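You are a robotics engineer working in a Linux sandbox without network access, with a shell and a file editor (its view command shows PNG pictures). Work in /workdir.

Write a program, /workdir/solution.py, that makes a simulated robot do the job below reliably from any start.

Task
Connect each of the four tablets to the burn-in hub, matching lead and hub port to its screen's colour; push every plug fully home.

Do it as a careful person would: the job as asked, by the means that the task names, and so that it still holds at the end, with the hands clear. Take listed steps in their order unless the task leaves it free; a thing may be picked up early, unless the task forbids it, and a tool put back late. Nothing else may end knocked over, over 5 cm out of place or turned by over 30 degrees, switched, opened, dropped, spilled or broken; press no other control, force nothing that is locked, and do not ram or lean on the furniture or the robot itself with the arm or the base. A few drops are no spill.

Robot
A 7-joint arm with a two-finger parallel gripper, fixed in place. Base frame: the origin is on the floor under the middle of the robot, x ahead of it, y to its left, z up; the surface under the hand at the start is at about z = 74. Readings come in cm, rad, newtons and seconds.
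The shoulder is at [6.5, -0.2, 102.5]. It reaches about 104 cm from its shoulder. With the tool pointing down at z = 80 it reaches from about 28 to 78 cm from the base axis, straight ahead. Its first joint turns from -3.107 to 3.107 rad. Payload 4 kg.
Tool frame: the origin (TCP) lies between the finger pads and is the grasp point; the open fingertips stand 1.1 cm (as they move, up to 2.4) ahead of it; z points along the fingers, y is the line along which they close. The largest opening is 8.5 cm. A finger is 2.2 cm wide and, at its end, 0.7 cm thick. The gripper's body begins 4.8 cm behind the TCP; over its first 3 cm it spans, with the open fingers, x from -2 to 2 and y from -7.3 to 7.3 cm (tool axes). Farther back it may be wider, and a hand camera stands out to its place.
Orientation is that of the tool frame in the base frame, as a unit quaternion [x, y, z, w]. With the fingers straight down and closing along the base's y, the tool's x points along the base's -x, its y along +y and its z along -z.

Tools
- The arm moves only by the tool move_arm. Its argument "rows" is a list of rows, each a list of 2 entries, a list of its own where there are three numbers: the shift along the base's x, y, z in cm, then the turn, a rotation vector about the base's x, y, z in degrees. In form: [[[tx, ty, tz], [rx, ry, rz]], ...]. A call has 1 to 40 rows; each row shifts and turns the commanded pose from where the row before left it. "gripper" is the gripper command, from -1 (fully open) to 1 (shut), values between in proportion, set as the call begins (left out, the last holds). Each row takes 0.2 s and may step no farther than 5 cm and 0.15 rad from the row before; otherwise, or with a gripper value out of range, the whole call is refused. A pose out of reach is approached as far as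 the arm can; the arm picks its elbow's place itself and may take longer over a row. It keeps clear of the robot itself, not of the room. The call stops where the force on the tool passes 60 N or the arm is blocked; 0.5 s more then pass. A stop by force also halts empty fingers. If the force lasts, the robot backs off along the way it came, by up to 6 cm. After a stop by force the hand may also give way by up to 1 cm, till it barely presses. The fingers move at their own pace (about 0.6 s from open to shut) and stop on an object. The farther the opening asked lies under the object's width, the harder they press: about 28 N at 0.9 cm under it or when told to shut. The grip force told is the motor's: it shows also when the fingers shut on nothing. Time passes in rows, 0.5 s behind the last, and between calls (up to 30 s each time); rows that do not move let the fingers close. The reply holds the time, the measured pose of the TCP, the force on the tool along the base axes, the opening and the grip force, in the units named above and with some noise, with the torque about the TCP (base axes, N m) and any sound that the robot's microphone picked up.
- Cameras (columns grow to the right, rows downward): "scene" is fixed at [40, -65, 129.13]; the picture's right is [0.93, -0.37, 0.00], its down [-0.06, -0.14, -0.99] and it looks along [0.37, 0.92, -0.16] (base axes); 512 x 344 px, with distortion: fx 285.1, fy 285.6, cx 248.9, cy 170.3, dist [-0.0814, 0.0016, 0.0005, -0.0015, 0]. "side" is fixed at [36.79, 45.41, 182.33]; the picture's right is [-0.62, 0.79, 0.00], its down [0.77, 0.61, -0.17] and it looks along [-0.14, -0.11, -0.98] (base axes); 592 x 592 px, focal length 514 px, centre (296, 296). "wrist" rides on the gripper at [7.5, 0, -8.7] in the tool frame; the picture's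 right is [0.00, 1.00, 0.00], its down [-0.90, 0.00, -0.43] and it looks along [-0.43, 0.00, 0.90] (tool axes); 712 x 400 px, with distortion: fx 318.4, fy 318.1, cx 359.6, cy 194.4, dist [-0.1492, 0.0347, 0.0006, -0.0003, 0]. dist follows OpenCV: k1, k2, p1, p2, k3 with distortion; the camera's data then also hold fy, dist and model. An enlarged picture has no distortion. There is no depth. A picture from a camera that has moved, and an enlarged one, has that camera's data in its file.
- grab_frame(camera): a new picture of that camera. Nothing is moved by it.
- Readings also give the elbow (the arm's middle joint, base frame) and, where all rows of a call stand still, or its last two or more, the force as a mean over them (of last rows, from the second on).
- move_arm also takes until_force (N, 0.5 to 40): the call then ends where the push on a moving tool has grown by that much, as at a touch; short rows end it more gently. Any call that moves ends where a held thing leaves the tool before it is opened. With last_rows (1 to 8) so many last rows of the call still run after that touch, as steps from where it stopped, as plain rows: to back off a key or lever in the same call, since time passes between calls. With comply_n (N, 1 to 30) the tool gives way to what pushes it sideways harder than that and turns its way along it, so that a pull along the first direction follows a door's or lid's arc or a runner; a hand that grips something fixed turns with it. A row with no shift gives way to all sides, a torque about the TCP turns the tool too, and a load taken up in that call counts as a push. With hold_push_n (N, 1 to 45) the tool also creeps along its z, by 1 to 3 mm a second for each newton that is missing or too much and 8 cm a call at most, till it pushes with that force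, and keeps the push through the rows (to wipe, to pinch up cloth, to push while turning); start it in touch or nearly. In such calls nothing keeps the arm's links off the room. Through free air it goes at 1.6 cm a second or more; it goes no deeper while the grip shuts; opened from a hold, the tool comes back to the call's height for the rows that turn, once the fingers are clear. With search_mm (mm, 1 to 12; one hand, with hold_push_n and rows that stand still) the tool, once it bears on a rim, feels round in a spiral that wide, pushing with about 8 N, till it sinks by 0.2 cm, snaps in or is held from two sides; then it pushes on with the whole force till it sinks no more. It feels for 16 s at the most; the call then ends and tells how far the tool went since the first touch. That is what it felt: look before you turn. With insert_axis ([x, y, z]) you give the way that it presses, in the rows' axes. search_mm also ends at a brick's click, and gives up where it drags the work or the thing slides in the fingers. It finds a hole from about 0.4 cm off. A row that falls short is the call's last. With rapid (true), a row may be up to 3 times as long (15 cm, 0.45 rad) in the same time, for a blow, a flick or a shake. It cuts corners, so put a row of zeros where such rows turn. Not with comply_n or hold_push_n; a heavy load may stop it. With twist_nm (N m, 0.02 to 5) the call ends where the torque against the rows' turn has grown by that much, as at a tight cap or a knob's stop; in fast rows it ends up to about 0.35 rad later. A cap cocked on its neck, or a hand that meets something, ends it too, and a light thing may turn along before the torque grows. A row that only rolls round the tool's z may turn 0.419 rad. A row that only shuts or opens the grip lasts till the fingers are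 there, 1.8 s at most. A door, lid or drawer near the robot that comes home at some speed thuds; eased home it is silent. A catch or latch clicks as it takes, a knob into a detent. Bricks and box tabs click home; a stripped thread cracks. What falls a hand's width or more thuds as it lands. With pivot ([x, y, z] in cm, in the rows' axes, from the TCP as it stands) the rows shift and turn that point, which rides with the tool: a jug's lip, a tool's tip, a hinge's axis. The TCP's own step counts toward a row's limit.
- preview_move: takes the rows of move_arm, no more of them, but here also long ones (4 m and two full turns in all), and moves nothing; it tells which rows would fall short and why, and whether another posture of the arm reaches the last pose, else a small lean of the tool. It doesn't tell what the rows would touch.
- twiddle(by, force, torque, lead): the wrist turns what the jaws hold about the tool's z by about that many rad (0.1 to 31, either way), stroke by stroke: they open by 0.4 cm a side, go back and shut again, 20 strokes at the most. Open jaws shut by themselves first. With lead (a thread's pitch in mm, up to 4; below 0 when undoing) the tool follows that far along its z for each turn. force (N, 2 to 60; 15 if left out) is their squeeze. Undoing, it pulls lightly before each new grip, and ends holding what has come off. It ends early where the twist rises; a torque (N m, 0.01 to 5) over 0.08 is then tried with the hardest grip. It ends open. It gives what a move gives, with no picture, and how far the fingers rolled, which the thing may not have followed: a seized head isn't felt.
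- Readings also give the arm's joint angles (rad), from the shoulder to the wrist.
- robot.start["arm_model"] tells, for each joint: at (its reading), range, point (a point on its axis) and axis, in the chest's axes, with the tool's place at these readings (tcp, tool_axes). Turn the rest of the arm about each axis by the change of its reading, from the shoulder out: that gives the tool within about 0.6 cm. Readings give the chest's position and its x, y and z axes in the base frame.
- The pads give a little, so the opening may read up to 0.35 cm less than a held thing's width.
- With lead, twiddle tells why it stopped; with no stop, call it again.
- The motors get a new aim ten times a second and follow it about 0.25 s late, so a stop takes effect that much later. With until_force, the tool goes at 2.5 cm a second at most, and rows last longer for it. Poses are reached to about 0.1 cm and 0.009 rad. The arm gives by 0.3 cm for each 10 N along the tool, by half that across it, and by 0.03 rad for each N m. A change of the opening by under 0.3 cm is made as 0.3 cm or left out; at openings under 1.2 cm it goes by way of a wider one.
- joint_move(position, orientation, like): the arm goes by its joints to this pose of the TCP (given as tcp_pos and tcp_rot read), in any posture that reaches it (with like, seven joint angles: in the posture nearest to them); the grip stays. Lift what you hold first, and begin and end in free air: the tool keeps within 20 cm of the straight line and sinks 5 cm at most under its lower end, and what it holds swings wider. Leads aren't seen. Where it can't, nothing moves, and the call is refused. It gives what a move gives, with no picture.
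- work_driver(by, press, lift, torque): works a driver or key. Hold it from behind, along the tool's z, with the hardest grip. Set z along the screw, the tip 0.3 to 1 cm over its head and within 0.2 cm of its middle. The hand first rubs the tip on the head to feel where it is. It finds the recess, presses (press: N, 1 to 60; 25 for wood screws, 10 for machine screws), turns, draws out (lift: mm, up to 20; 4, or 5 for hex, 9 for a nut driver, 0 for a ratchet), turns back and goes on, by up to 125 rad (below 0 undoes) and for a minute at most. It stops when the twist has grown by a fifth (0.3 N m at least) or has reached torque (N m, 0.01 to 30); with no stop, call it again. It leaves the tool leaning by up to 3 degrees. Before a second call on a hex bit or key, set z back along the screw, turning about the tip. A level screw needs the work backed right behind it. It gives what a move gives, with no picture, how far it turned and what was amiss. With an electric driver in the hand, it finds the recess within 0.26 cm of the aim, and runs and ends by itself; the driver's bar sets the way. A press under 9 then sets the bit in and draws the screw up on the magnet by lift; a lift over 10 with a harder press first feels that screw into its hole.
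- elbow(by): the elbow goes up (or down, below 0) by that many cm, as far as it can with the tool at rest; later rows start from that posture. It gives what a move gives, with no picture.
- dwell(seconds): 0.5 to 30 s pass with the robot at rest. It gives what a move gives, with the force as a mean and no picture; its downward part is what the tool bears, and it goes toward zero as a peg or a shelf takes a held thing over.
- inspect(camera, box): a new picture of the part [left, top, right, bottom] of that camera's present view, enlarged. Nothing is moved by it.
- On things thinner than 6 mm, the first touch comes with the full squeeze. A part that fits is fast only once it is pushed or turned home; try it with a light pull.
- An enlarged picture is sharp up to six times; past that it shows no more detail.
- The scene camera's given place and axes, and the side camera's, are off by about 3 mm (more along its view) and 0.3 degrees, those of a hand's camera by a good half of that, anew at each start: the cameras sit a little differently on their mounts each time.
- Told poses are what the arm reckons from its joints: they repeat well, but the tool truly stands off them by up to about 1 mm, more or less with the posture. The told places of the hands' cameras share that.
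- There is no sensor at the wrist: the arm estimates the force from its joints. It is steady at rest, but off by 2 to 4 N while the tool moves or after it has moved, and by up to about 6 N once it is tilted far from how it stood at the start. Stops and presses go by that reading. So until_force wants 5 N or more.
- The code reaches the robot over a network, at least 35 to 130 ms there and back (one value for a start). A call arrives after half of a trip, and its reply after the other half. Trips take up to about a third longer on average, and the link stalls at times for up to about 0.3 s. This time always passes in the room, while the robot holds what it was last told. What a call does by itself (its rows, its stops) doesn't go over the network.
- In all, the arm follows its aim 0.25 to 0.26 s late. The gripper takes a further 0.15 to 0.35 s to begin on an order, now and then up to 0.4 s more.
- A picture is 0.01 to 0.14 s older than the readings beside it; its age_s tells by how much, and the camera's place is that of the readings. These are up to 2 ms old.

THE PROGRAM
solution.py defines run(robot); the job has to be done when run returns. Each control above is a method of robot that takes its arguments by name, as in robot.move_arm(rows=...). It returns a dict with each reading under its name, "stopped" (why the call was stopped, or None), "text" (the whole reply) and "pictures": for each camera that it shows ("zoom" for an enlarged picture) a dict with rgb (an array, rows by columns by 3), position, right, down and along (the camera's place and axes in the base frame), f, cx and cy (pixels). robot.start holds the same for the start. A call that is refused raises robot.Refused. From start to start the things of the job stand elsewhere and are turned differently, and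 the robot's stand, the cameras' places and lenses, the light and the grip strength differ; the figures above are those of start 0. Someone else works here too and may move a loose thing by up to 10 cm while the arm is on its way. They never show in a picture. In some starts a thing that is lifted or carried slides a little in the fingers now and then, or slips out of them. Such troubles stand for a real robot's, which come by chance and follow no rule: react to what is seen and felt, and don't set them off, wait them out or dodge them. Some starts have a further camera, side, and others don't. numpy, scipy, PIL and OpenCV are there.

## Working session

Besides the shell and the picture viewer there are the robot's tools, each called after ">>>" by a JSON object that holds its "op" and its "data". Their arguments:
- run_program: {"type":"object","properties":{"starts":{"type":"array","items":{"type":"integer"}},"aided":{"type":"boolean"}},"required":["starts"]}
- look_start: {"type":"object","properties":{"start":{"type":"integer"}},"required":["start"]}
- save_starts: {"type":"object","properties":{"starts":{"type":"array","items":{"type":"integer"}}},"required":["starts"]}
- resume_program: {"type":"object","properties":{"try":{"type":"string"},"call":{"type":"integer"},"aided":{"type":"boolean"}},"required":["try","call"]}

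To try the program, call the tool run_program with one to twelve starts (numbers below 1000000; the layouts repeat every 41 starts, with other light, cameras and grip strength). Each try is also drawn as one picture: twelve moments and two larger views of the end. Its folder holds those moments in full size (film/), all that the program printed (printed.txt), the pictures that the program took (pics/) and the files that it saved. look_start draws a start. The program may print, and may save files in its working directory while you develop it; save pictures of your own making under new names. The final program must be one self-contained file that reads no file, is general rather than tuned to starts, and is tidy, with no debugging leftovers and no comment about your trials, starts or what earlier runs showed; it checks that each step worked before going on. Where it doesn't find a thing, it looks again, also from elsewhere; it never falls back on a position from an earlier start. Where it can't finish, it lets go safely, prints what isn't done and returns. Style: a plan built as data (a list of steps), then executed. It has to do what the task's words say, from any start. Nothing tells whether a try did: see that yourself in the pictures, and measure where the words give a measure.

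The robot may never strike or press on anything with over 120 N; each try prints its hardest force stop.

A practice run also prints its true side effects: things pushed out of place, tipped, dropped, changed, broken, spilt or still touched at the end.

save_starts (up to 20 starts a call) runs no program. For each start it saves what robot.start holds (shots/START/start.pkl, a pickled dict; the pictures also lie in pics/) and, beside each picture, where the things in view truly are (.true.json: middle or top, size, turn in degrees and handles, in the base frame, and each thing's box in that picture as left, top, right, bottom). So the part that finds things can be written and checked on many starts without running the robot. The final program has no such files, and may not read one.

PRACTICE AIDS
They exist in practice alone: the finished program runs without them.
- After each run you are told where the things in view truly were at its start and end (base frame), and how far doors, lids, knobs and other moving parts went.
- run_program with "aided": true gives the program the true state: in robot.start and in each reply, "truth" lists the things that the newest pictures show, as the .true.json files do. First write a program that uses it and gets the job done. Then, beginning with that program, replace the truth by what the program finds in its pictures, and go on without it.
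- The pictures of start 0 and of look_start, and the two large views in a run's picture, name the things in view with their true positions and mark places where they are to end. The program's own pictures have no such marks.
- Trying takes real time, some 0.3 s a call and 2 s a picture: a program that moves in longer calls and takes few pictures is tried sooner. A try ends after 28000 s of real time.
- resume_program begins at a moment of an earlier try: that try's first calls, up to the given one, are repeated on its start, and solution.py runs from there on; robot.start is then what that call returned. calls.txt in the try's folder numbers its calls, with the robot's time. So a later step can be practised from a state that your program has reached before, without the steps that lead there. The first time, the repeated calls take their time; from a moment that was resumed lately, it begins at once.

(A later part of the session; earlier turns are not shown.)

```bash
cd /workdir && cat src/4_table.py src/5_grip.py
```

```text
# ---------------------------------------------------------------- what lies on the table

class Chart:
    """Pictures laid flat on a level patch: where each lead's colour shows on it."""

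    def __init__(self, views, middle, heading, half_across, half_along, step):
        self.middle, self.step, self.eye = middle, step, views[0].position
        self.directions = np.array([level(heading + np.pi / 2), level(heading)])
        self.grid = plane_grid(middle, *self.directions, half_across, half_along, step)
        self.seen = np.zeros(self.grid.shape[:2], bool)
        self.masks = {colour: self.seen.copy() for colour in COLOURS}
        for view in views:
            pixels = view.project(self.grid)
            inside = view.inside(pixels)
            for colour, mask in colour_masks(view.sample(pixels), backdrop_of(view.rgb), 0.3).items():
                self.masks[colour] |= mask & inside
            self.seen |= view.clear_of_hand(self.grid)
        self.clutter = np.any(list(self.masks.values()), axis=0)

    def cells(self, points):
        """The column and row of these points."""
        return (points - self.middle) @ self.directions.T / self.step + np.array(self.seen.shape[::-1]) // 2

    def read(self, image, points):
        column, row = np.moveaxis(self.cells(points), -1, 0)
        return ndimage.map_coordinates(image.astype(float), [np.atleast_1d(row), np.atleast_1d(column)], order=1)

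    def room(self, taken):
        """Each cell's distance from the nearest taken one."""
        return cv2.distanceTransform((~taken).astype(np.uint8), cv2.DIST_L2, 5) * self.step

    def distances(self, point):
        return np.linalg.norm((self.grid - point)[..., :2], axis=-1)

    def shadow(self, points):
        """The cells that the hull of these points hides from the camera."""
        rays = points - self.eye
        flat = self.eye + rays * (self.middle[2] - self.eye[2]) / rays[:, 2:]
        image = np.zeros(self.seen.shape, np.uint8)
        cv2.fillConvexPoly(image, cv2.convexHull(np.round(16 * self.cells(flat)).astype(np.int32)), 1, shift=4)
        return image > 0


def plug_seeds(chart, rack, colour, seated):
    """Where that colour lies thicker than a cord, the thickest first; seated plugs are left out."""
    mask = chart.masks[colour] & (rack.out(chart.grid) > 0.3)
    for plug in seated:
        mask &= chart.room(chart.shadow(np.vstack(plug.parts()))) > 0.35
    thickness = cv2.GaussianBlur(mask.astype(np.float32), (0, 0), 0.6 / chart.step)
    peaks = (thickness > 0.36) & (thickness == ndimage.maximum_filter(thickness, round(2.4 / chart.step)))
    return list(chart.grid[peaks][np.argsort(-thickness[peaks])])


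def match_plug(view, rack, colour, kinds, near, reach):
    """The plug of that colour that lies within reach of that point, or None."""
    middle = np.append(near[:2], rack.table + 0.45)
    chart = Chart([view], middle, 0, reach + 3, reach + 3, 0.06)
    mine = chart.masks[colour]
    unknown = chart.clutter | ~view.inside(view.project(chart.grid))
    evidence = np.where(mine, 1, np.where(unknown, 0.2, -1)).astype(np.float32)
    border = round(reach / chart.step)
    found = []
    for kind, roll in [(kind, roll) for kind in kinds for roll in (0, np.pi / 2)]:
        centre = np.append(middle[:2], rack.table + (kind.width if roll else kind.height - 0.06) / 2)
        best = (-np.inf,)
        for heading in np.arange(48) * np.pi / 24:
            guess = Plug(colour, kind, centre + kind.length / 2 * level(heading), plug_axes(heading, 0, roll))
            body, boot, nose = (chart.shadow(part)[border:-border, border:-border]
                                for part in guess.parts())
            shape, nose = body | boot, nose & ~body
            score = cv2.matchTemplate(evidence, shape.astype(np.float32), cv2.TM_CCORR)
            score -= 2 * cv2.matchTemplate(mine.astype(np.float32), nose.astype(np.float32), cv2.TM_CCORR)
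            _, top, _, cell = cv2.minMaxLoc(score)
            if top > best[0]:
                best = top, top / shape.sum(), guess, (np.array(cell) - border) @ chart.directions * chart.step
        top, filled, guess, shift = best
        if filled > 0.55:
            guess.place = guess.place + shift
            found.append((top, refine_plug(view, guess, [0.3, 0.3, 0.15, 0.15, 0.06, 0.12],
                                           [0.3, 0.15, 0.1, 0.07, 0.06])))
    log('  match', colour, [(p.kind.name, bool(p.on_edge), round(top * chart.step ** 2, 2), round(p.quality, 2)) for top, p in found])  #DEV
    if not found:
        return None
    most = max(top for top, _ in found)
    plug = max(found, key=lambda entry: entry[0] / most + entry[1].quality)[1]
    return plug if plug.quality > 0.35 else None


def leads_over(chart, plug):
    """The colours of the leads that lie against a plug or cross over its cord near it."""
    distances = chart.distances(plug.middle)
    pieces, _ = ndimage.label(chart.masks[plug.colour], np.ones((3, 3)))
    uncut = np.isin(pieces, pieces[distances < 0.8]) & (pieces > 0)
    near = distances < 1.8
    if uncut.any() and distances[uncut].max() < 14:
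        near |= chart.distances(chart.grid[uncut][np.argmax(distances[uncut])]) < 0.7
    return [colour for colour, mask in chart.masks.items() if colour != plug.colour and (mask & near).any()]


def trace_cord(chart, plug):
    """Points about a cm apart from a plug's middle along its cord, as far as it can be followed."""
    cord, way, hidden = chart.grid[chart.masks[plug.colour]], -level(plug.heading), 0
    points = [np.append(plug.middle[:2], chart.middle[2]) + along * way for along in range(3)]
    while len(points) < 28 and hidden < 8:
        ahead = points[-1] + way
        near = cord[np.linalg.norm(cord - ahead, axis=1) < 0.7 + 0.15 * hidden]
        hidden = 0 if len(near) else hidden + 1
        points.append(ahead if hidden else near.mean(0))
        way = unit(0.5 * way + points[-1] - points[-2])
    return np.array(points)


# ---------------------------------------------------------------- choosing where to take hold

LOW = 0.15                  # the fingertips over the table in a full grip
HIGH = {WIDE: 0.46, SMALL: 0.36}    # and in a grip over a cord that lies alongside
CARRY = 4.6                 # how far a plug is lifted to be carried
PINCH_OPENING = 1.5
LEAD_REACH = 38.0           # how far apart a lead's ends may be taken, with slack to spare
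PITCHES = (0, 0.1, 0.2, 0.3, 0.4, 0.5, 0.6, 0.7)


@dataclass(frozen=True)
class Grip:
    """A pose in which to close the fingers. Only a direct one can put a plug into its port."""
    tcp: np.ndarray
    axes: np.ndarray
    direct: bool = False

    @classmethod
    def at(cls, spot, height, heading, pitch, direct=False):
        """The grip with the fingertips over that spot and their lowest edge at that height."""
        axes = attitude(heading, pitch)
        tip = np.append(spot[:2], height + PAD_HALF * abs(np.sin(pitch)))
        return cls(tip - FINGERTIP * axes[:, 2], axes, direct)

    def raised(self, by=0.0):
        return self.tcp + by * UP, self.axes

    def hover(self):
        """The pose from which to look at what is to be gripped."""
        heading, pitch, _ = angles_of(self.axes)
        back = 4.5 * np.clip(1 - pitch / 0.4, 0, 1)
        return self.tcp - 8.5 * self.axes[:, 2] - back * level(heading), self.axes

    @property
    def reached(self):
        return comfortable(*self.raised()) and comfortable(*self.hover())


def any_grip(spot, height, heading, turns):
    """A grip at that spot that the arm reaches, turned and pitched as little as can be; or None."""
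    grips = (Grip.at(spot, height, heading + turn, pitch)
             for turn in turns for pitch in PITCHES + (-0.1, -0.2, -0.3))
    return next((grip for grip in grips if grip.reached), None)


def body_grip(plug, height):
    """A grip round the middle of a plug, only to lay it elsewhere."""
    grip = any_grip(plug.middle, height, plug.heading,
                    (0, np.pi, 0.25, -0.25, np.pi + 0.25, np.pi - 0.25, 0.5, -0.5))
    if grip is None:
        raise Trouble("the plug is out of reach")
    return grip


def direct_grip(plug, floor, pitch):
    """The grip on a plug with its underside at that height from which it can go fully home."""
    back = max(0.5 - 0.65 * np.sin(pitch), 0.27) + PAD_HALF * np.cos(pitch)
    return Grip.at(plug.point(-back), floor + max(LOW - 0.2 * pitch, 0.07), plug.heading, pitch, direct=True)


def port_pitches(port):
    """The pitches with which the arm reaches a port; steep ones hold badly, so only at need."""
    pitches = [pitch for pitch in PITCHES
               if comfortable(*direct_grip(port, port.place[2] - port.kind.height / 2, pitch).raised())]
    return [pitch for pitch in pitches if pitch <= max(0.3, pitches[0])]


def grip_for_port(plug, rack):
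    """The most upright grip that reaches both a plug on the table and its port, or None."""
    grips = (direct_grip(plug, rack.table, pitch) for pitch in port_pitches(rack.ports[plug.key]))
    return None if plug.on_edge else next((grip for grip in grips if grip.reached), None)


def choose_grip(plug, rack):
    return grip_for_port(plug, rack) or body_grip(plug, rack.table + LOW)


def sits_well(held):
    """Whether a plug, given in tool axes, is held firmly and can go home with the fingers clear."""
    corners = np.array([[PAD_HALF, 0, FINGERTIP - 2.8], [PAD_HALF, 0, FINGERTIP], [-PAD_HALF, 0, FINGERTIP]])
    along, _, up = ((corners - held.place) @ held.axes).T
    return along.max() < -0.12 and up.min() < 0 and along[1:].mean() > 0.1 - held.kind.length


class Surroundings:
    """What is in the fingers' way on a chart."""

    def __init__(self, chart, rack, seated):
        self.chart, self.rack, self.seated = chart, rack, seated

    def obstacles(self, own, cords):
        """The cells of other plugs, out to their noses, and if asked of all cords but for own."""
        others = self.chart.clutter & ~own
        others = cv2.morphologyEx(others.astype(np.uint8), cv2.MORPH_OPEN, np.ones((2, 2))) > 0
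        plugs = np.any([self.chart.room(~(mask & others)) > 0.45 for mask in self.chart.masks.values()], axis=0)
        return (self.chart.room(plugs) < 1.3) | (others & cords)

    def has_room(self, grip, opening, taken):
        """Whether the fingers can come down to that grip at that opening, and close."""
        ahead, aside = plug_axes(angles_of(grip.axes)[0]).T[:2]
        tips, pads, knuckles = (
            plane_grid(grip.tcp + (FINGERTIP - up) * grip.axes[:, 2], aside, ahead, opening / 2 + thick, half, 0.1)
            for up, thick, half in ((0, FINGER_THICK + 0.1, PAD_HALF + 0.2), (3, 1.4, 1.5), (5, 2.8, 1.5)))
        for plug in self.seated:
            along, across, _ = np.moveaxis((pads - plug.place) @ plug.axes, -1, 0)
            if ((along > -plug.kind.length - BOOT) & (np.abs(across) < plug.kind.width / 2)).any():
                return False
        return (self.chart.read(taken, tips).max() < 0.5 and self.rack.out(tips).min() > 1.2
                and self.rack.out(knuckles).min() > 0.3)

    def covered(self, plug):
        """Whether another lead lies across the plug's body or nose."""
        body, _, nose = plug.parts()
        inner = self.chart.room(~(self.chart.shadow(body) | self.chart.shadow(nose))) > 0.12
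        return (inner & self.chart.clutter & ~self.chart.masks[plug.colour]).sum() * self.chart.step ** 2 > 0.06

    def overhung(self, plug):
        """Whether the plug lies where the cords of seated plugs are still off the table."""
        return any(np.linalg.norm(other.place - plug.middle) < 11.5 for other in self.seated)

    def opening(self, plug, grip, cords=True):
        """The opening with which the fingers can come down on either side of the plug, or None."""
        chart = self.chart
        body, boot, _ = plug.parts()
        outline = chart.shadow(body) | chart.shadow(np.vstack([boot, boot - plug.axes[:, 0]]))
        taken = self.obstacles((chart.room(outline) < 0.3) & chart.masks[plug.colour], cords)
        across = np.ptp(body @ grip.axes[:, 1]) + 0.1
        return next((gap for gap in (across + 1.2, across + 0.7) if self.has_room(grip, gap, taken)), None)

    def pinch(self, plug, spot):
        """A grip on the plug's cord at that spot, or None if it isn't straight and clear there."""
        chart = self.chart
        stretch = chart.grid[chart.masks[plug.colour] & (chart.distances(spot) < 1.3)]
        if len(stretch) * chart.step ** 2 < 0.4 or not 3 < self.rack.out(spot) < 29:
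            return None
        middle = stretch.mean(0)
        spreads, directions = np.linalg.eigh(np.cov((stretch - middle)[:, :2].T))
        if spreads[0] > 0.19 ** 2 or spreads[1] < 0.6 ** 2:
            return None
        along = np.append(directions[:, 1], 0)
        along *= np.sign(along @ (plug.middle - middle))
        grip = any_grip(middle, self.rack.table + 0.05, heading_of(along), (0, np.pi))
        strand = np.abs((chart.grid - middle) @ np.cross(UP, along)) < 0.5
        own = chart.masks[plug.colour] & (strand | (chart.distances(plug.middle) < 2))
        return grip if grip and self.has_room(grip, PINCH_OPENING, self.obstacles(own, True)) else None


def free_spots(chart, rack, near):
    """Places on the table with no lead round them, the roomiest and nearest first."""
    room = chart.room(chart.clutter | ~chart.seen)[::8, ::8]
    spots = chart.grid[::8, ::8] * [1, 1, 0] + rack.table * UP
    out = rack.out(spots)
    usable = (out > 7) & (out < 24) & (np.abs(rack.aside(spots)) < RACK_HALF_WIDTH - 5)
    score = np.minimum(room, 5) - 0.12 * np.linalg.norm((spots - near)[..., :2], axis=-1)
    return spots[usable][np.argsort(-score[usable])]


def choose_pull(chart, rack, cord, grip, anchor):
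    """Where to draw a pinched cord so that its plug, trailing it, comes to lie in the clear.
    cord runs from the plug to the pinch; anchor is where the lead is plugged in, or None."""
    room = chart.room(chart.clutter & np.all([chart.distances(point) > 1.1 for point in cord], axis=0))
    links = np.linalg.norm(np.diff(cord, axis=0), axis=1)
    reach = np.inf if anchor is None else max(LEAD_REACH - links.sum(), np.linalg.norm(cord[-1] - anchor))
    away, (heading, pitch, _) = heading_of(cord[-1] - cord[-3]), angles_of(grip.axes)
    options = []
    for turn in np.arange(-5, 6) * 0.3:
        chain = cord.copy()
        for length in range(1, 21):
            chain[-1] += level(away + turn)
            for i in reversed(range(len(links))):
                chain[i] = chain[i + 1] + links[i] * unit(chain[i] - chain[i + 1])
            goal = Grip.at(chain[-1], rack.table + 0.3, heading + wrap(heading_of(chain[-1] - chain[-3]) - away), pitch)
            if not (4 < rack.out(chain[-1]) < 30 and comfortable(*goal.raised())):
                break
            slack = anchor is None or np.linalg.norm(chain[-1] - anchor) < reach
            if slack and np.linalg.norm(chain[0] - cord[0]) > 2.5 and 5 < rack.out(chain[0]) < 25:
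                options.append((min(chart.read(room, chain[0])[0], 4) - 0.08 * length - 0.3 * abs(turn), goal))
    return max(options, key=lambda option: option[0])[1] if options else None
```

```bash
cd /workdir && cat src/6_job.py
```

```text
# ---------------------------------------------------------------- the job

VIEWPOINTS = [(13, 0, 0.2), (15, 0, -0.1), (11, 22, 0.1), (11, -22, 0.1)]       # out, left, pitch
AIMS = [(0, 0), (0, 0), (0, -0.15), (0, 0.15), (0.12, 0), (-0.12, 0)]           # left, up


class Job:
    """The steps of the job, and what is known so far."""

    def __init__(self, robot):
        self.hand = Hand(robot)
        self.rack = None
        self.chart = None           # the table as last seen from high above
        self.pushed = set()         # colour and kind of the plugs that may be in their ports
        self.seated = set()         # and of those that were seen to be fully home
        self.put_off = set()        # and of those that have waited for another lead once
        self.awkward = Counter()    # how often each plug was found crowded or on its edge
        self.held = None            # the plug in the fingers, in tool axes

    # ---- steps

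    def locate(self):
        """Find the rack, tell its ports by colour and learn where the camera and the table are."""
        hand = self.hand
        rack = find_rack(hand)
        log('rough', rack.origin, np.degrees(rack.heading), {k[0]: (round(float(rack.aside(v.place)), 2), round(np.degrees(wrap(v.heading - rack.heading)), 1)) for k, v in rack.ports.items()})  #DEV
        read_hub(hand, rack)
        calibrate_camera(hand, rack)
        self.rack = rack
        self.survey()
        grips = (Grip.at(spot, rack.table, bearing(spot), 0) for spot in free_spots(self.chart, rack, rack.origin))
        grip = next((grip for grip in grips if grip.reached), None)
        if grip is None:
            raise Trouble("there is no free place on the table")
        hand.move(grip.raised(1.5), gap=2)
        error = self.feel_table(3) - rack.table
        hand.shift(10 * UP)
        log('touch', error)  #DEV
        if abs(error) > 1.1:
            raise Trouble("the table was not where the pictures put it")
        hand.mount[2] -= error
        rack.lift(error)

    def connect(self, key):
        """Take a plug from the table, laying it clear first if need be, and push it home."""
        if key in self.pushed and self.confirm(key):
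            return
        for _ in range(5):
            if self.take(key):
                self.insert(key)
                return self.check(key)
        raise Trouble("the plug could not be laid clear for a grip")

    def check(self, key):
        if key not in self.pushed or not self.confirm(key):
            raise Trouble("the plug is not in its port")

    def withdraw(self):
        """Raise the open hand clear of everything."""
        if self.rack is not None:
            self.hand.move(self.overview(*VIEWPOINTS[0]), gap=FULL_GAP)

    # ---- looking

    def plugs_in_ports(self):
        return [self.rack.ports[key] for key in self.pushed]

    def loose_kinds(self, colour):
        return [kind for kind in KINDS if (colour, kind) not in self.pushed]

    def anchor(self, plug):
        """Where the other end of that plug's lead is plugged in, or None."""
        other = plug.colour, WIDE if plug.kind is SMALL else SMALL
        return self.rack.ports[other].place if other in self.pushed else None

    def overview(self, out, left, pitch):
        return self.hand.eye_pose(self.rack.point(out, left, 46), attitude(self.rack.heading, pitch))

    def survey(self, viewpoint=VIEWPOINTS[0]):
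        """Chart the table in front of the rack from high above."""
        hand, rack, (out, left, pitch) = self.hand, self.rack, viewpoint
        hand.move(self.overview(*viewpoint), gap=FULL_GAP)
        if max(abs(hand.joints[2]), abs(hand.joints[4])) > 0.35:
            hand.reset_posture(*self.overview(*viewpoint))
        views = [hand.look_at(rack.point(out + ahead - 45 * (pitch - 0.2), left + aside, 0), 2.3)
                 for aside in (-34, 0, 34) for ahead in (-8, 10)]
        self.chart = Chart(views, rack.point(22, 0, 0.3), rack.heading, 64, 24, 0.12)
        keep('chart', self.chart)  #DEV

    def glimpse_plugs(self, colour):
        """The loose plugs of that colour, as they show from where the table was charted."""
        plugs = [match_plug(self.hand.look_at(seed, 6), self.rack, colour, self.loose_kinds(colour), seed, 1.2)
                 for seed in plug_seeds(self.chart, self.rack, colour, self.plugs_in_ports())[:4]]
        return sorted(filter(None, plugs), key=lambda plug: -plug.quality)

    def surroundings(self, view, point):
        chart = Chart([view], np.append(point[:2], self.rack.table + 0.25), 0, 6, 6, 0.05)
        return Surroundings(chart, self.rack, self.plugs_in_ports())

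    def find_plug(self, colour, kind):
        """Find a loose plug and hover over it. Returns it and its surroundings."""
        hand, rack = self.hand, self.rack
        for viewpoint in VIEWPOINTS:
            self.survey(viewpoint)
            for glimpse in sorted(self.glimpse_plugs(colour), key=lambda plug: plug.kind is not kind):
                self.travel(choose_grip(glimpse, rack).hover(), gap=kind.width + 1.2)
                view = hand.look_at(glimpse.middle, 2.4)
                keep('hover', view)  #DEV
                plug = match_plug(view, rack, colour, self.loose_kinds(colour), glimpse.middle, 1.5)
                if plug and plug.kind is kind:
                    return plug, self.surroundings(view, plug.middle)
        raise Trouble("the plug was not found")

    def look_in_hand(self):
        """Measure anew how the plug sits in the fingers."""
        hand = self.hand
        guess = self.held.in_room(hand)
        view = hand.look_at(guess.point(-0.9), 3.6)
        plug = fit_held(view, guess, hand)
        log('  held', plug.colour, plug.kind.name, (plug.place - guess.place) @ plug_axes(guess.heading), 'tip', (plug.point(plug.kind.nose) - guess.point(plug.kind.nose)) @ plug_axes(guess.heading), np.degrees(Rotation.from_matrix(guess.axes.T @ plug.axes).as_rotvec()).round(1), round(plug.quality, 2))  #DEV
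        keep('held', (view, guess, plug, hand.tcp, hand.axes, hand.gap))  #DEV
        if plug.quality > 0.6:
            self.held = plug.in_tool(hand)
        if plug.quality <= 0.6 or not sits_well(self.held):
            raise Trouble("the plug has slid in the fingers")

    def look_in_port(self, key):
        """The plug as it sits in its port, or None."""
        hand, port = self.hand, self.rack.ports[key]
        self.travel(reaching(port.point(-6) + 7.5 * UP, port.heading, least=0.1))
        port = measure_port(hand.look(), self.rack, key)
        view = hand.look_at(port.middle, 3.6)
        plug = refine_plug(view, port, [0.4, 0.1, 0.1, 0.03, 0.02, 0.01], [1.0, 0.4, 0.15, 0.1, 0.08])
        log('CHECK', key[0], key[1].name, (plug.place - port.place) @ port.axes, np.degrees(plug.heading - port.heading).round(2), round(plug.quality, 2))  #DEV
        keep('seat', (view, port, plug, hand.tcp, hand.axes, hand.gap))  #DEV
        return plug if plug.quality > 0.5 else None

    def confirm(self, key):
        """See whether a plug is in its port, and press it home if it stands out."""
        self.seated.discard(key)
        for _ in range(3):
            plug = self.look_in_port(key)
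            if plug is None:
                self.pushed.discard(key)
                return False
            port = self.rack.ports[key]
            if (port.place - plug.place) @ port.axes[:, 0] < 0.1:
                self.seated.add(key)
                return True
            self.press_home(plug, port)
        raise Trouble("the plug would not go fully home")

    # ---- handling

    def travel(self, pose, **options):
        """Go to a pose by a way that passes over the rack and the leads."""
        hand, safe = self.hand, self.rack.table + HUB_HEIGHT + 2 + FINGERTIP
        way = [(np.append(tcp[:2], max(tcp[2], safe)), axes) for tcp, axes in ((hand.tcp, hand.axes), pose)]
        hand.move(*way, pose, rest=2, **options)

    def feel_table(self, most):
        """Lower the fingers gently onto the table; returns the height of their lowest edge."""
        if not self.hand.shift(-most * UP, step=0.08, until_force=6)["stopped"]:
            raise Trouble("the table was not felt")
        return self.hand.lowest

    def take(self, key):
        """Pick a plug up for its port. Where that can't be, move it to a better place and return False."""
        plug, around = self.find_plug(*key)
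        over = [colour for colour in leads_over(self.chart, plug) if self.loose_kinds(colour)]
        if over and key not in self.put_off:
            self.put_off.add(key)
            raise Buried(over)
        grip = choose_grip(plug, self.rack)
        covered = around.covered(plug)
        opening = None if covered else around.opening(plug, grip)
        log('plug', plug.middle, 'out', round(self.rack.out(plug.middle), 1), 'left', round(self.rack.aside(plug.middle), 1), 'head', round(np.degrees(wrap(plug.heading - self.rack.heading))), 'edge', plug.on_edge, 'pitch', angles_of(grip.axes)[1].round(2), 'direct', grip.direct, 'covered', covered, opening and round(opening, 1))  #DEV
        if opening is None or plug.on_edge:
            self.awkward[key] += 1
        if opening is None and not covered and not around.overhung(plug) and self.awkward[key] % 2:
            grip = body_grip(plug, self.rack.table + HIGH[plug.kind])
            opening = around.opening(plug, grip, cords=False)
            log('HIGH', opening)  #DEV
        if opening is None:
            self.draw_clear(plug)
        elif plug.on_edge:
            self.tip_over(plug, (-1) ** self.awkward[key])
        else:
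            self.pick(plug, grip, opening)
            if grip.direct:
                return True
            self.lay_down()
        return False

    def tip_over(self, plug, side):
        """Nudge a plug that stands on its edge to that side, so that it falls flat."""
        hand, grip = self.hand, body_grip(plug, self.rack.table + 0.7 * plug.kind.width)
        way = side * level(plug.heading + np.pi / 2)
        grip = replace(grip, tcp=grip.tcp - 1.8 * way)
        log('TIP', side)  #DEV
        hand.move(grip.raised(2), gap=0, rest=3)
        hand.move(grip.raised(), (grip.tcp + 2 * way, grip.axes), step=0.3, until_force=8)
        self.release()

    def close_on(self, grip, opening, width):
        """Come down to a grip and close on a thing of that width."""
        hand = self.hand
        hand.move(grip.raised(2), gap=opening, rest=2)
        hand.move(grip.raised(), step=0.3, until_force=12)
        hand.wait(4, gap=0)
        log('  grip gap', hand.gap, hand.tcp - grip.tcp, hand.force)  #DEV
        if abs(hand.gap - width) > 0.2:
            hand.wait(3, gap=opening)
            raise Trouble("the fingers did not close on the plug alone")

    def carry(self, *poses):
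        """Move with something in the fingers; where its cord catches, go back and set it down."""
        hand = self.hand
        start = hand.tcp, hand.axes
        try:
            hand.move(*poses, step=1.0, until_force=12)
        except Trouble:
            if hand.gap > 0.15:
                hand.move(start, step=1.5)
                self.set_down()
            raise

    def pick(self, plug, grip, opening):
        """Close on a plug that lies on the table and lift it."""
        hand, kind = self.hand, plug.kind
        self.close_on(grip, opening, kind.width)
        heading = angles_of(hand.axes)[0]
        heading += np.pi * (abs(wrap(plug.heading - heading)) > np.pi / 2)
        middle = plug.middle - hand.axes[:, 1] * ((plug.middle - hand.tcp) @ hand.axes[:, 1])
        middle[2] = self.rack.table + kind.height / 2 - 0.03
        self.held = replace(plug, place=middle + kind.length / 2 * level(heading),
                            axes=plug_axes(heading)).in_tool(hand)
        self.carry((hand.tcp + CARRY * UP, hand.axes))

    def lay_down(self):
        """Lay the held plug on a free place, if possible one where it can be taken for its port."""
        hand, rack = self.hand, self.rack
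        plug, anchor = self.held.in_room(hand), self.anchor(self.held)
        heading, pitch, _ = angles_of(hand.axes)
        spots = [spot for spot in free_spots(self.chart, rack, hand.tcp)
                 if anchor is None or np.linalg.norm(spot - anchor) < LEAD_REACH][:300]
        for choosy, turn, spot in product((True, False), (0, 0.8, -0.8, 1.6, -1.6), spots):
            grip = Grip.at(spot, rack.table + LOW, heading + rack.heading - plug.heading + turn, pitch)
            laid = (Plug(*plug.key, spot + along * level(rack.heading + turn), plug_axes(rack.heading + turn))
                    for along in (-1, 3))
            if grip.reached and (not choosy or all(grip_for_port(there, rack) for there in laid)):
                log('LAY', rack.out(grip.tcp).round(1), rack.aside(grip.tcp).round(1), choosy, turn)  #DEV
                self.carry((np.append(hand.tcp[:2], max(hand.tcp[2], grip.tcp[2] + CARRY)), hand.axes),
                           grip.raised(CARRY))
                break
        self.set_down()

    def set_down(self):
        """Lower what is held to the table and let go."""
        hand = self.hand
        lowest = hand.lowest - 0.1
        if self.held is not None:
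            lowest = min(lowest, np.vstack(self.held.in_room(hand).parts())[:, 2].min())
        hand.shift(min(self.rack.table + 0.1 - lowest, 0) * UP, step=0.3, until_force=8)
        self.release()

    def release(self):
        """Open the fingers a little and raise them."""
        self.hand.wait(4, gap=self.hand.gap + 1.1)
        self.held = None
        self.hand.shift(5 * UP, step=1.5)

    def draw_clear(self, plug):
        """Pinch a plug's cord, as near the plug as can be, and draw it out from among the leads."""
        hand, rack = self.hand, self.rack
        cord, around = trace_cord(self.chart, plug), Surroundings(self.chart, rack, self.plugs_in_ports())
        keep('cord', (self.chart, plug, cord))  #DEV
        for count in range(4, len(cord)):
            spot = cord[count - 1]
            grip = around.pinch(plug, spot)
            goal = grip and choose_pull(self.chart, rack, cord[:count], grip, self.anchor(plug))
            if goal:
                self.travel(grip.hover(), gap=PINCH_OPENING)
                grip = self.surroundings(hand.look_at(spot, 2.4), spot).pinch(plug, spot)
                if grip:
                    break
        else:
            raise Trouble("there is no clear stretch of its cord to draw it by")
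        log('DRAW', count, 'from', (grip.tcp - plug.middle) @ plug_axes(plug.heading), 'by', (goal.tcp - grip.tcp) @ plug_axes(plug.heading))  #DEV
        hand.move(grip.raised(2), grip.raised(0.7), step=1.5)
        if self.feel_table(1.2) > rack.table + 0.25:
            raise Trouble("the fingers came down on something")
        hand.shift(0.08 * UP)
        hand.wait(5, gap=0)
        log('  pinch gap', hand.gap)  #DEV
        if not 0.08 < hand.gap < 0.45:
            raise Trouble("the fingers did not close on the cord alone")
        self.carry(grip.raised(1.2), goal.raised(1.0), goal.raised())
        self.release()

    def offer(self, port, out, up=0.0):
        """The pose that has the held plug level and facing the port, its tip that far out and up."""
        along = self.held.axes[:, 0]
        axes = attitude(port.heading, np.arctan2(along[2], along[0]))
        return port.point(-out) + up * UP - axes @ self.held.point(self.held.kind.nose), axes

    def insert(self, key):
        """Carry the held plug to its port, push it in and let go."""
        hand, rack = self.hand, self.rack
        self.carry(self.offer(rack.ports[key], 5, 2))
        port = measure_port(hand.look(), rack, key)
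        for left, up in AIMS:
            hand.move(self.offer(port, 1.7, 1.5), step=1.5, rest=2)
            self.look_in_hand()
            port = measure_port(hand.look(), rack, key)
            aim = replace(port, place=port.place + port.axes @ [0, left, up])
            hand.move(self.offer(aim, 0.9, 1), self.offer(aim, 0.75), step=0.7)
            if self.push(aim) > 0.35:
                self.pushed.add(key)
                return self.release()
            hand.shift(-1.5 * port.axes[:, 0], step=0.5)
        raise Trouble("the plug would not go in")

    def push(self, port):
        """Push the held plug in step by step, steering till it has entered, until it snaps or
        sticks; then ease off. Returns how deep it went."""
        hand, inward = self.hand, port.axes[:, 0]

        def progress():
            offset = self.held.in_room(hand).point(port.kind.nose) - port.place
            return offset @ inward, offset - (offset @ inward) * inward

        (depth, miss), resting, snapped = progress(), hand.force, False
        asked = depth
        while depth < port.kind.nose + 0.4:
            reply = hand.shift(0.2 * inward - (0.5 * miss if depth < 0 else 0))
            asked += 0.2
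            depth, miss = progress()
            log('  push', round(asked, 2), round(depth, 3), ((hand.force - resting) @ port.axes).round(1), (miss @ port.axes)[1:], 'SNAP' * ('snap' in reply['text']))  #DEV
            stuck = asked - depth > np.clip(0.15 + 3 * depth, 0.45, 2.4) or (resting - hand.force) @ inward > 45
            if snapped or stuck or reply["stopped"] or np.linalg.norm(miss) > 0.4:
                break
            snapped = "snap" in reply["text"]
        if not reply["stopped"]:
            hand.shift((depth - asked + 0.05) * inward, step=0.3)
        return port.kind.nose if snapped else depth

    def press_home(self, plug, port):
        """Take a new hold of a plug that stands out of its port, and push it on."""
        grip = direct_grip(plug, plug.place[2] - plug.kind.height / 2, min(port_pitches(port), default=0))
        self.travel(grip.raised(4), gap=plug.kind.width + 1)
        self.close_on(grip, plug.kind.width + 1, plug.kind.width)
        self.held = plug.in_tool(self.hand)
        self.push(port)
        self.release()

    def let_go(self):
        """Lay down whatever is in the fingers and raise the hand."""
        if self.held is not None and self.hand.gap > 0.15:
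            with suppress(Trouble):
                return self.lay_down()
        self.release()


# ---------------------------------------------------------------- the plan

TRIES = 6


@dataclass(frozen=True)
class Step:
    """One step of the plan: a method of Job, and the colour and kind of the plug it is for."""
    action: str
    key: tuple = None

    def __str__(self):
        return f"{self.action} the {self.key[1].name} {self.key[0]} plug" if self.key else self.action

    def run(self, job):
        return getattr(job, self.action)(*([self.key] if self.key else []))


def build_plan(job):
    """The plugs nearest the hub go first, before cords come to hang over them; but a wide plug
    goes ahead of its small one where that would drag it along. At the end all are checked."""
    rack, rank = job.rack, {}
    job.survey()
    for colour in COLOURS:
        seen = {plug.kind: plug.middle for plug in reversed(job.glimpse_plugs(colour))}
        for kind in KINDS:
            rank[colour, kind] = np.linalg.norm(seen[kind] - rack.origin) if kind in seen else np.inf
        if WIDE in seen and np.linalg.norm(seen[WIDE] - rack.ports[colour, SMALL].place) > LEAD_REACH:
            rank[colour, WIDE] = min(rank[colour, WIDE], rank[colour, SMALL] - 0.01)
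    keys = sorted(rank, key=rank.get)
    log('plan', [(c, k.name, round(min(99, float(rank[c, k])))) for c, k in keys])  #DEV
    along_rack = sorted(keys, key=lambda key: rack.aside(rack.ports[key].place))
    return [Step("connect", key) for key in keys] + [Step("check", key) for key in along_rack]


def execute(job, plan):
    """Run the steps. A buried plug waits for the leads over it; one that fails is tried again
    after the other plugs, and then all are checked anew."""
    queue, failures = list(plan), Counter()
    checks = [step for step in plan if step.action == "check"]
    while queue:
        step = queue.pop(0)
        log('==', step, failures[step.key])  #DEV
        try:
            step.run(job)
        except Buried as buried:
            log('BURIED', buried)  #DEV
            ahead = [i for i, other in enumerate(queue) if other.action == "connect" and other.key[0] in buried.colours]
            queue.insert(max(ahead, default=-1) + 1, step)
        except (Trouble, job.hand.robot.Refused) as trouble:
            log('TROUBLE', trouble)  #DEV
            print(f"Could not {step}: {trouble}.")
            job.let_go()
            failures[step.key] += 1
            if failures[step.key] < TRIES:
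                again = Step("connect", step.key) if step.key else step
                queue = [other for other in queue if other not in checks] + [again] + checks
            if isinstance(trouble, PortLost) and step.key:
                queue.insert(0, Step("locate"))


def run(robot):
    job = Job(robot)
    execute(job, [Step("locate")])
    if job.rack is not None:
        execute(job, build_plan(job))
    execute(job, [Step("withdraw")])
    missing = [f"{kind.name} {colour}" for colour in COLOURS for kind in KINDS if (colour, kind) not in job.seated]
    print(f"Not done; these plugs are not home: {', '.join(missing)}." if missing else "All eight plugs are home.")
```

>>> {"op": "run_program", "data": {"starts": [12,35,23,15,17,18,19,20,22,24]}}

```text
start 12: the program ran to its end; ended at 482 s after 405 calls; force stops 0; side effects: none; picture: runs/015_start12/film.png
truly, at the start (base frame, cm): red lead middle [27.7, 29.1, 74.3]; wide red plug middle [43.2, 33.1, 74.4], turned -56.0 degrees; small red plug middle [32.1, 44.0, 74.4], turned -45.0 degrees; green lead middle [0.0, 53.8, 74.2]; wide green plug middle [15.7, 55.5, 74.4], turned -54.0 degrees; small green plug middle [6.5, 68.1, 74.4], turned -54.0 degrees; blue lead middle [48.0, 0.8, 74.2]; wide blue plug middle [47.8, 16.5, 74.4], turned -29.0 degrees; small blue plug middle [61.5, 8.9, 74.4], turned -29.0 degrees; yellow lead middle [29.1, 28.9, 74.2]; wide yellow plug middle [38.0, 42.0, 74.4], turned -64.0 degrees; small yellow plug middle [44.7, 27.9, 74.4], turned -63.0 degrees; blue screen tablet middle [62.1, 41.6, 77.1], turned -45.0 degrees; burn-in hub middle [45.6, 49.9, 77.1], turned -45.0 degrees; yellow screen tablet middle [73.4, 30.3, 77.1], turned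 -45.0 degrees
truly, at the end (base frame, cm): red lead middle [19.0, 49.5, 75.2]; wide red plug middle [37.0, 48.9, 77.1], turned -45.0 degrees; small red plug middle [17.1, 68.8, 77.1], turned -45.0 degrees; green lead middle [24.1, 44.3, 75.3]; wide green plug middle [42.0, 43.8, 77.1], turned -46.0 degrees; small green plug middle [28.4, 57.4, 77.1], turned -45.0 degrees; blue lead middle [36.6, 30.3, 75.3]; wide blue plug middle [39.5, 46.3, 77.1], turned -45.0 degrees; small blue plug middle [53.2, 32.7, 77.1], turned -45.0 degrees; yellow lead middle [45.8, 22.6, 75.2]; wide yellow plug middle [44.6, 41.2, 77.1], turned -45.0 degrees; small yellow plug middle [64.5, 21.4, 77.1], turned -46.0 degrees; burn-in hub middle [45.6, 49.9, 77.1], turned -45.0 degrees
All eight plugs are home.

start 35: the program ran to its end; ended at 550 s after 460 calls; force stops 0; side effects: none; picture: runs/015_start35/film.png
truly, at the start (base frame, cm): red lead middle [12.2, 48.0, 74.3]; wide red plug middle [28.2, 46.3, 74.5], turned -68.0 degrees; small red plug middle [21.4, 60.2, 74.4], turned -66.0 degrees; green lead middle [1.3, 56.7, 74.3]; wide green plug middle [11.9, 67.4, 74.4], turned -10.0 degrees; small green plug middle [-3.0, 72.6, 74.4], turned -13.0 degrees; blue lead middle [40.6, 17.8, 74.2]; wide blue plug middle [45.0, 33.0, 74.4], turned -46.0 degrees; small blue plug middle [55.8, 21.8, 74.4], turned -46.0 degrees; yellow lead middle [28.7, 39.3, 74.2]; wide yellow plug middle [31.8, 54.6, 74.4], turned -45.0 degrees; small yellow plug middle [43.6, 44.6, 74.4], turned -41.0 degrees; burn-in hub middle [42.0, 60.5, 77.1], turned -45.0 degrees
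truly, at the end (base frame, cm): red lead middle [15.1, 60.4, 75.2]; wide red plug middle [33.4, 59.5, 77.1], turned -45.0 degrees; small red plug middle [13.5, 79.4, 77.1], turned -45.0 degrees; green lead middle [22.3, 51.7, 75.4]; wide green plug middle [38.5, 54.4, 77.1], turned -45.0 degrees; small green plug middle [24.9, 68.0, 77.1], turned -45.0 degrees; blue lead middle [36.8, 38.6, 75.3]; wide blue plug middle [35.9, 57.0, 77.1], turned -45.0 degrees; small blue plug middle [49.6, 43.3, 77.1], turned -45.0 degrees; yellow lead middle [41.2, 35.1, 75.2]; wide yellow plug middle [41.0, 51.9, 77.1], turned -45.0 degrees; small yellow plug middle [61.0, 32.0, 77.1], turned -45.0 degrees; burn-in hub middle [42.1, 60.5, 77.1], turned -45.0 degrees
Could not connect the wide blue plug: the plug has slid in the fingers.
All eight plugs are home.

start 23: the program ran to its end; ended at 435 s after 376 calls; force stops 0; side effects: none; picture: runs/015_start23/film.png
truly, at the start (base frame, cm): red lead middle [16.6, 40.0, 74.2]; wide red plug middle [32.1, 42.4, 74.4], turned -45.0 degrees; small red plug middle [22.4, 54.6, 74.4], turned -51.0 degrees; green lead middle [8.3, 55.1, 74.2]; wide green plug middle [18.5, 67.1, 74.4], turned -10.0 degrees; small green plug middle [3.1, 69.9, 74.4], turned -10.0 degrees; blue lead middle [39.8, 16.9, 74.2]; wide blue plug middle [47.0, 30.9, 74.4], turned -57.0 degrees; small blue plug middle [55.5, 17.8, 74.4], turned -57.0 degrees; yellow lead middle [30.6, 34.1, 74.3]; wide yellow plug middle [31.5, 49.4, 74.4], turned -34.0 degrees; small yellow plug middle [45.0, 41.5, 74.4], turned -36.0 degrees; burn-in hub middle [42.0, 60.5, 77.1], turned -45.0 degrees
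truly, at the end (base frame, cm): red lead middle [16.9, 59.5, 75.2]; wide red plug middle [33.4, 59.5, 77.1], turned -45.0 degrees; small red plug middle [13.6, 79.3, 77.1], turned -44.0 degrees; green lead middle [20.3, 54.7, 75.3]; wide green plug middle [38.5, 54.4, 77.1], turned -46.0 degrees; small green plug middle [24.9, 68.1, 77.1], turned -45.0 degrees; blue lead middle [37.1, 38.5, 75.4]; wide blue plug middle [36.0, 56.9, 77.1], turned -44.0 degrees; small blue plug middle [49.6, 43.3, 77.1], turned -45.0 degrees; yellow lead middle [41.5, 34.3, 75.2]; wide yellow plug middle [41.1, 51.8, 77.1], turned -45.0 degrees; small yellow plug middle [61.0, 32.0, 77.1], turned -45.0 degrees; burn-in hub middle [42.1, 60.5, 77.1], turned -45.0 degrees
All eight plugs are home.

start 15: the program ran to its end; ended at 436 s after 364 calls; force stops 0; side effects: none; picture: runs/015_start15/film.png
truly, at the start (base frame, cm): red lead middle [36.6, 20.5, 74.2]; wide red plug middle [46.9, 32.3, 74.4], turned -11.0 degrees; small red plug middle [31.6, 35.4, 74.4], turned -11.0 degrees; green lead middle [5.4, 54.2, 74.2]; wide green plug middle [21.0, 51.7, 74.4], turned -69.0 degrees; small green plug middle [15.5, 66.3, 74.4], turned -69.0 degrees; blue lead middle [51.7, 4.7, 74.2]; wide blue plug middle [53.6, 20.3, 74.4], turned -37.0 degrees; small blue plug middle [66.1, 11.0, 74.4], turned -37.0 degrees; yellow lead middle [43.5, 19.7, 74.5]; wide yellow plug middle [43.2, 35.0, 74.4], turned -29.0 degrees; small yellow plug middle [56.8, 27.4, 74.4], turned -29.0 degrees; burn-in hub middle [52.7, 49.9, 77.1], turned -45.0 degrees; blue screen tablet middle [69.1, 41.6, 77.1], turned -45.0 degrees; yellow screen tablet middle [80.5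, 30.3, 77.1], turned -45.0 degrees
truly, at the end (base frame, cm): red lead middle [30.2, 48.9, 75.1]; wide red plug middle [44.1, 48.8, 77.1], turned -44.0 degrees; small red plug middle [24.2, 68.8, 77.1], turned -44.0 degrees; green lead middle [33.0, 41.0, 75.3]; wide green plug middle [49.1, 43.8, 77.1], turned -45.0 degrees; small green plug middle [35.5, 57.5, 77.1], turned -45.0 degrees; blue lead middle [43.9, 30.2, 75.2]; wide blue plug middle [46.6, 46.3, 77.1], turned -45.0 degrees; small blue plug middle [60.3, 32.7, 77.1], turned -45.0 degrees; yellow lead middle [52.2, 29.9, 75.8]; wide yellow plug middle [51.7, 41.2, 77.1], turned -46.0 degrees; small yellow plug middle [71.6, 21.4, 77.1], turned -45.0 degrees; burn-in hub middle [52.7, 49.9, 77.1], turned -45.0 degrees
All eight plugs are home.

start 17: the program ran to its end; ended at 518 s after 470 calls; force stops 0; side effects: none; picture: runs/015_start17/film.png
truly, at the start (base frame, cm): red lead middle [27.8, 25.3, 74.2]; wide red plug middle [40.7, 34.9, 74.4], turned -31.0 degrees; small red plug middle [26.2, 40.7, 74.4], turned -25.0 degrees; green lead middle [2.4, 43.9, 74.1]; wide green plug middle [17.1, 49.5, 74.4], turned -39.0 degrees; small green plug middle [5.1, 59.4, 74.4], turned -39.0 degrees; blue lead middle [42.3, 15.1, 74.2]; wide blue plug middle [43.9, 29.8, 74.4], turned -50.0 degrees; small blue plug middle [57.8, 21.3, 74.4], turned -40.0 degrees; yellow lead middle [32.5, 26.9, 74.3]; wide yellow plug middle [38.7, 41.4, 74.4], turned -52.0 degrees; small yellow plug middle [48.0, 28.9, 74.4], turned -53.0 degrees
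truly, at the end (base frame, cm): red lead middle [22.1, 49.1, 75.1]; wide red plug middle [37.0, 48.8, 77.1], turned -43.0 degrees; small red plug middle [17.1, 68.7, 77.1], turned -44.0 degrees; green lead middle [26.1, 40.9, 75.3]; wide green plug middle [42.0, 43.8, 77.1], turned -45.0 degrees; small green plug middle [28.4, 57.5, 77.1], turned -45.0 degrees; blue lead middle [36.6, 30.4, 75.1]; wide blue plug middle [39.5, 46.3, 77.1], turned -45.0 degrees; small blue plug middle [53.2, 32.7, 77.1], turned -45.0 degrees; yellow lead middle [45.4, 30.7, 75.8]; wide yellow plug middle [44.6, 41.3, 77.1], turned -46.0 degrees; small yellow plug middle [64.5, 21.4, 77.1], turned -46.0 degrees; burn-in hub middle [45.6, 49.9, 77.1], turned -45.0 degrees
All eight plugs are home.

start 18: the program ran to its end; ended at 415 s after 361 calls; force stops 0; side effects: none; picture: runs/015_start18/film.png
truly, at the start (base frame, cm): red lead middle [29.8, 33.9, 74.2]; wide red plug middle [45.7, 38.5, 74.4], turned -38.0 degrees; small red plug middle [33.3, 48.1, 74.4], turned -38.0 degrees; green lead middle [10.4, 48.3, 74.2]; wide green plug middle [26.1, 50.2, 74.4], turned -53.0 degrees; small green plug middle [16.7, 62.7, 74.4], turned -53.0 degrees; blue lead middle [60.0, 7.5, 74.2]; wide blue plug middle [63.8, 22.7, 74.4], turned -44.0 degrees; small blue plug middle [75.0, 11.9, 74.4], turned -44.0 degrees; yellow lead middle [44.8, 15.4, 74.2]; wide yellow plug middle [39.8, 30.4, 74.4], turned -11.0 degrees; small yellow plug middle [55.1, 27.3, 74.4], turned -11.0 degrees; burn-in hub middle [56.2, 46.3, 77.1], turned -45.0 degrees
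truly, at the end (base frame, cm): red lead middle [29.3, 46.4, 75.2]; wide red plug middle [47.6, 45.3, 77.1], turned -45.0 degrees; small red plug middle [27.7, 65.2, 77.1], turned -44.0 degrees; green lead middle [34.7, 40.8, 75.5]; wide green plug middle [52.7, 40.2, 77.1], turned -45.0 degrees; small green plug middle [39.0, 53.9, 77.1], turned -45.0 degrees; blue lead middle [50.9, 24.7, 75.3]; wide blue plug middle [50.1, 42.8, 77.1], turned -45.0 degrees; small blue plug middle [63.8, 29.1, 77.1], turned -45.0 degrees; yellow lead middle [55.7, 19.9, 75.2]; wide yellow plug middle [55.2, 37.7, 77.1], turned -45.0 degrees; small yellow plug middle [75.1, 17.9, 77.1], turned -46.0 degrees; burn-in hub middle [56.3, 46.4, 77.1], turned -45.0 degrees
All eight plugs are home.

start 19: the program ran to its end; ended at 518 s after 436 calls; force stops 0; side effects: none; picture: runs/015_start19/film.png
truly, at the start (base frame, cm): red lead middle [29.3, 29.2, 74.2]; wide red plug middle [43.8, 35.5, 74.4], turned -37.0 degrees; small red plug middle [31.3, 44.8, 74.4], turned -37.0 degrees; green lead middle [3.6, 57.6, 74.2]; wide green plug middle [19.0, 60.6, 74.4], turned -49.0 degrees; small green plug middle [8.8, 72.4, 74.4], turned -49.0 degrees; blue lead middle [42.1, 10.4, 74.1]; wide blue plug middle [44.0, 26.1, 74.5], turned -37.0 degrees; small blue plug middle [56.5, 16.7, 74.4], turned -37.0 degrees; yellow lead middle [39.3, 27.6, 74.6]; wide yellow plug middle [43.2, 43.5, 74.4], turned -59.0 degrees; small yellow plug middle [51.3, 30.1, 74.4], turned -59.0 degrees; yellow screen tablet middle [76.9, 33.8, 77.1], turned -45.0 degrees; blue screen tablet middle [65.6, 45.1, 77.1], turned -45.0 degrees
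truly, at the end (base frame, cm): red lead middle [22.8, 52.9, 75.2]; wide red plug middle [40.5, 52.4, 77.1], turned -45.0 degrees; small red plug middle [20.7, 72.2, 77.1], turned -44.0 degrees; green lead middle [27.7, 47.7, 75.5]; wide green plug middle [45.6, 47.3, 77.1], turned -45.0 degrees; small green plug middle [31.9, 61.0, 77.1], turned -45.0 degrees; blue lead middle [40.0, 34.1, 75.2]; wide blue plug middle [43.0, 49.9, 77.1], turned -45.0 degrees; small blue plug middle [56.7, 36.3, 77.1], turned -45.0 degrees; yellow lead middle [50.7, 26.0, 75.4]; wide yellow plug middle [48.1, 44.8, 77.1], turned -45.0 degrees; small yellow plug middle [68.0, 24.9, 77.1], turned -46.0 degrees; burn-in hub middle [49.2, 53.4, 77.1], turned -45.0 degrees
All eight plugs are home.

start 20: the program ran to its end; ended at 441 s after 387 calls; force stops 0; side effects: none; picture: runs/015_start20/film.png
truly, at the start (base frame, cm): red lead middle [11.8, 40.6, 74.3]; wide red plug middle [27.1, 40.2, 74.4], turned -65.0 degrees; small red plug middle [20.3, 54.3, 74.4], turned -62.0 degrees; green lead middle [-2.7, 43.8, 73.6]; wide green plug middle [12.7, 47.1, 74.4], turned -44.0 degrees; small green plug middle [2.1, 58.7, 74.4], turned -47.0 degrees; blue lead middle [45.4, 9.7, 74.2]; wide blue plug middle [47.7, 25.3, 74.4], turned -38.0 degrees; small blue plug middle [60.0, 15.6, 74.4], turned -38.0 degrees; yellow lead middle [22.1, 34.4, 74.3]; wide yellow plug middle [29.5, 48.3, 74.4], turned -58.0 degrees; small yellow plug middle [37.8, 35.1, 74.4], turned -58.0 degrees
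truly, at the end (base frame, cm): red lead middle [14.9, 53.4, 75.2]; wide red plug middle [33.4, 52.4, 77.1], turned -45.0 degrees; small red plug middle [13.5, 72.3, 77.1], turned -45.0 degrees; green lead middle [22.6, 44.4, 75.2]; wide green plug middle [38.5, 47.3, 77.1], turned -45.0 degrees; small green plug middle [24.9, 61.0, 77.1], turned -45.0 degrees; blue lead middle [36.5, 31.9, 75.5]; wide blue plug middle [36.0, 49.9, 77.1], turned -45.0 degrees; small blue plug middle [49.7, 36.2, 77.1], turned -45.0 degrees; yellow lead middle [41.6, 27.1, 75.2]; wide yellow plug middle [41.0, 44.8, 77.1], turned -45.0 degrees; small yellow plug middle [61.0, 24.9, 77.1], turned -45.0 degrees; burn-in hub middle [42.1, 53.4, 77.1], turned -45.0 degrees
All eight plugs are home.

start 22: the program ran to its end; ended at 456 s after 386 calls; force stops 0; side effects: none; picture: runs/015_start22/film.png
truly, at the start (base frame, cm): red lead middle [34.8, 28.7, 74.2]; wide red plug middle [50.1, 32.2, 74.4], turned -47.0 degrees; small red plug middle [39.5, 43.7, 74.4], turned -47.0 degrees; green lead middle [12.1, 54.1, 74.2]; wide green plug middle [27.8, 54.7, 74.4], turned -58.0 degrees; small green plug middle [19.6, 67.9, 74.4], turned -58.0 degrees; blue lead middle [59.2, 5.0, 74.2]; wide blue plug middle [60.1, 20.8, 74.4], turned -33.0 degrees; small blue plug middle [73.2, 12.3, 74.4], turned -33.0 degrees; yellow lead middle [39.0, 34.9, 74.5]; wide yellow plug middle [46.2, 48.4, 74.4], turned -59.0 degrees; small yellow plug middle [54.3, 35.1, 74.4], turned -59.0 degrees
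truly, at the end (base frame, cm): red lead middle [33.3, 49.5, 75.2]; wide red plug middle [51.1, 48.8, 77.1], turned -45.0 degrees; small red plug middle [31.3, 68.7, 77.1], turned -44.0 degrees; green lead middle [38.2, 44.2, 75.5]; wide green plug middle [56.2, 43.8, 77.1], turned -46.0 degrees; small green plug middle [42.6, 57.4, 77.1], turned -45.0 degrees; blue lead middle [54.6, 27.9, 75.3]; wide blue plug middle [53.7, 46.3, 77.1], turned -45.0 degrees; small blue plug middle [67.3, 32.7, 77.1], turned -45.0 degrees; yellow lead middle [59.4, 24.5, 75.4]; wide yellow plug middle [58.8, 41.2, 77.1], turned -45.0 degrees; small yellow plug middle [78.6, 21.4, 77.1], turned -46.0 degrees; burn-in hub middle [59.8, 49.9, 77.1], turned -45.0 degrees
All eight plugs are home.

start 24: the program ran to its end; ended at 417 s after 382 calls; force stops 0; side effects: none; picture: runs/015_start24/film.png
truly, at the start (base frame, cm): red lead middle [23.1, 49.2, 74.2]; wide red plug middle [38.4, 53.1, 74.4], turned -46.0 degrees; small red plug middle [27.5, 64.3, 74.4], turned -46.0 degrees; green lead middle [9.5, 57.7, 74.3]; wide green plug middle [24.8, 53.8, 74.5], turned -74.0 degrees; small green plug middle [20.6, 68.9, 74.4], turned -75.0 degrees; blue lead middle [40.8, 27.7, 74.2]; wide blue plug middle [49.7, 41.0, 74.4], turned -60.0 degrees; small blue plug middle [56.4, 26.8, 74.4], turned -63.0 degrees; yellow lead middle [40.2, 33.5, 74.3]; wide yellow plug middle [42.7, 49.1, 74.4], turned -39.0 degrees; small yellow plug middle [54.8, 39.3, 74.4], turned -40.0 degrees
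truly, at the end (base frame, cm): red lead middle [21.8, 60.6, 75.3]; wide red plug middle [40.5, 59.5, 77.1], turned -46.0 degrees; small red plug middle [20.6, 79.3, 77.1], turned -44.0 degrees; green lead middle [29.2, 51.9, 75.3]; wide green plug middle [45.6, 54.4, 77.1], turned -45.0 degrees; small green plug middle [31.9, 68.1, 77.1], turned -45.0 degrees; blue lead middle [43.3, 38.7, 75.3]; wide blue plug middle [43.0, 56.9, 77.1], turned -45.0 degrees; small blue plug middle [56.7, 43.3, 77.1], turned -45.0 degrees; yellow lead middle [48.2, 35.2, 75.2]; wide yellow plug middle [48.1, 51.9, 77.1], turned -45.0 degrees; small yellow plug middle [68.0, 32.0, 77.1], turned -46.0 degrees; burn-in hub middle [49.2, 60.5, 77.1], turned -45.0 degrees
All eight plugs are home.
```

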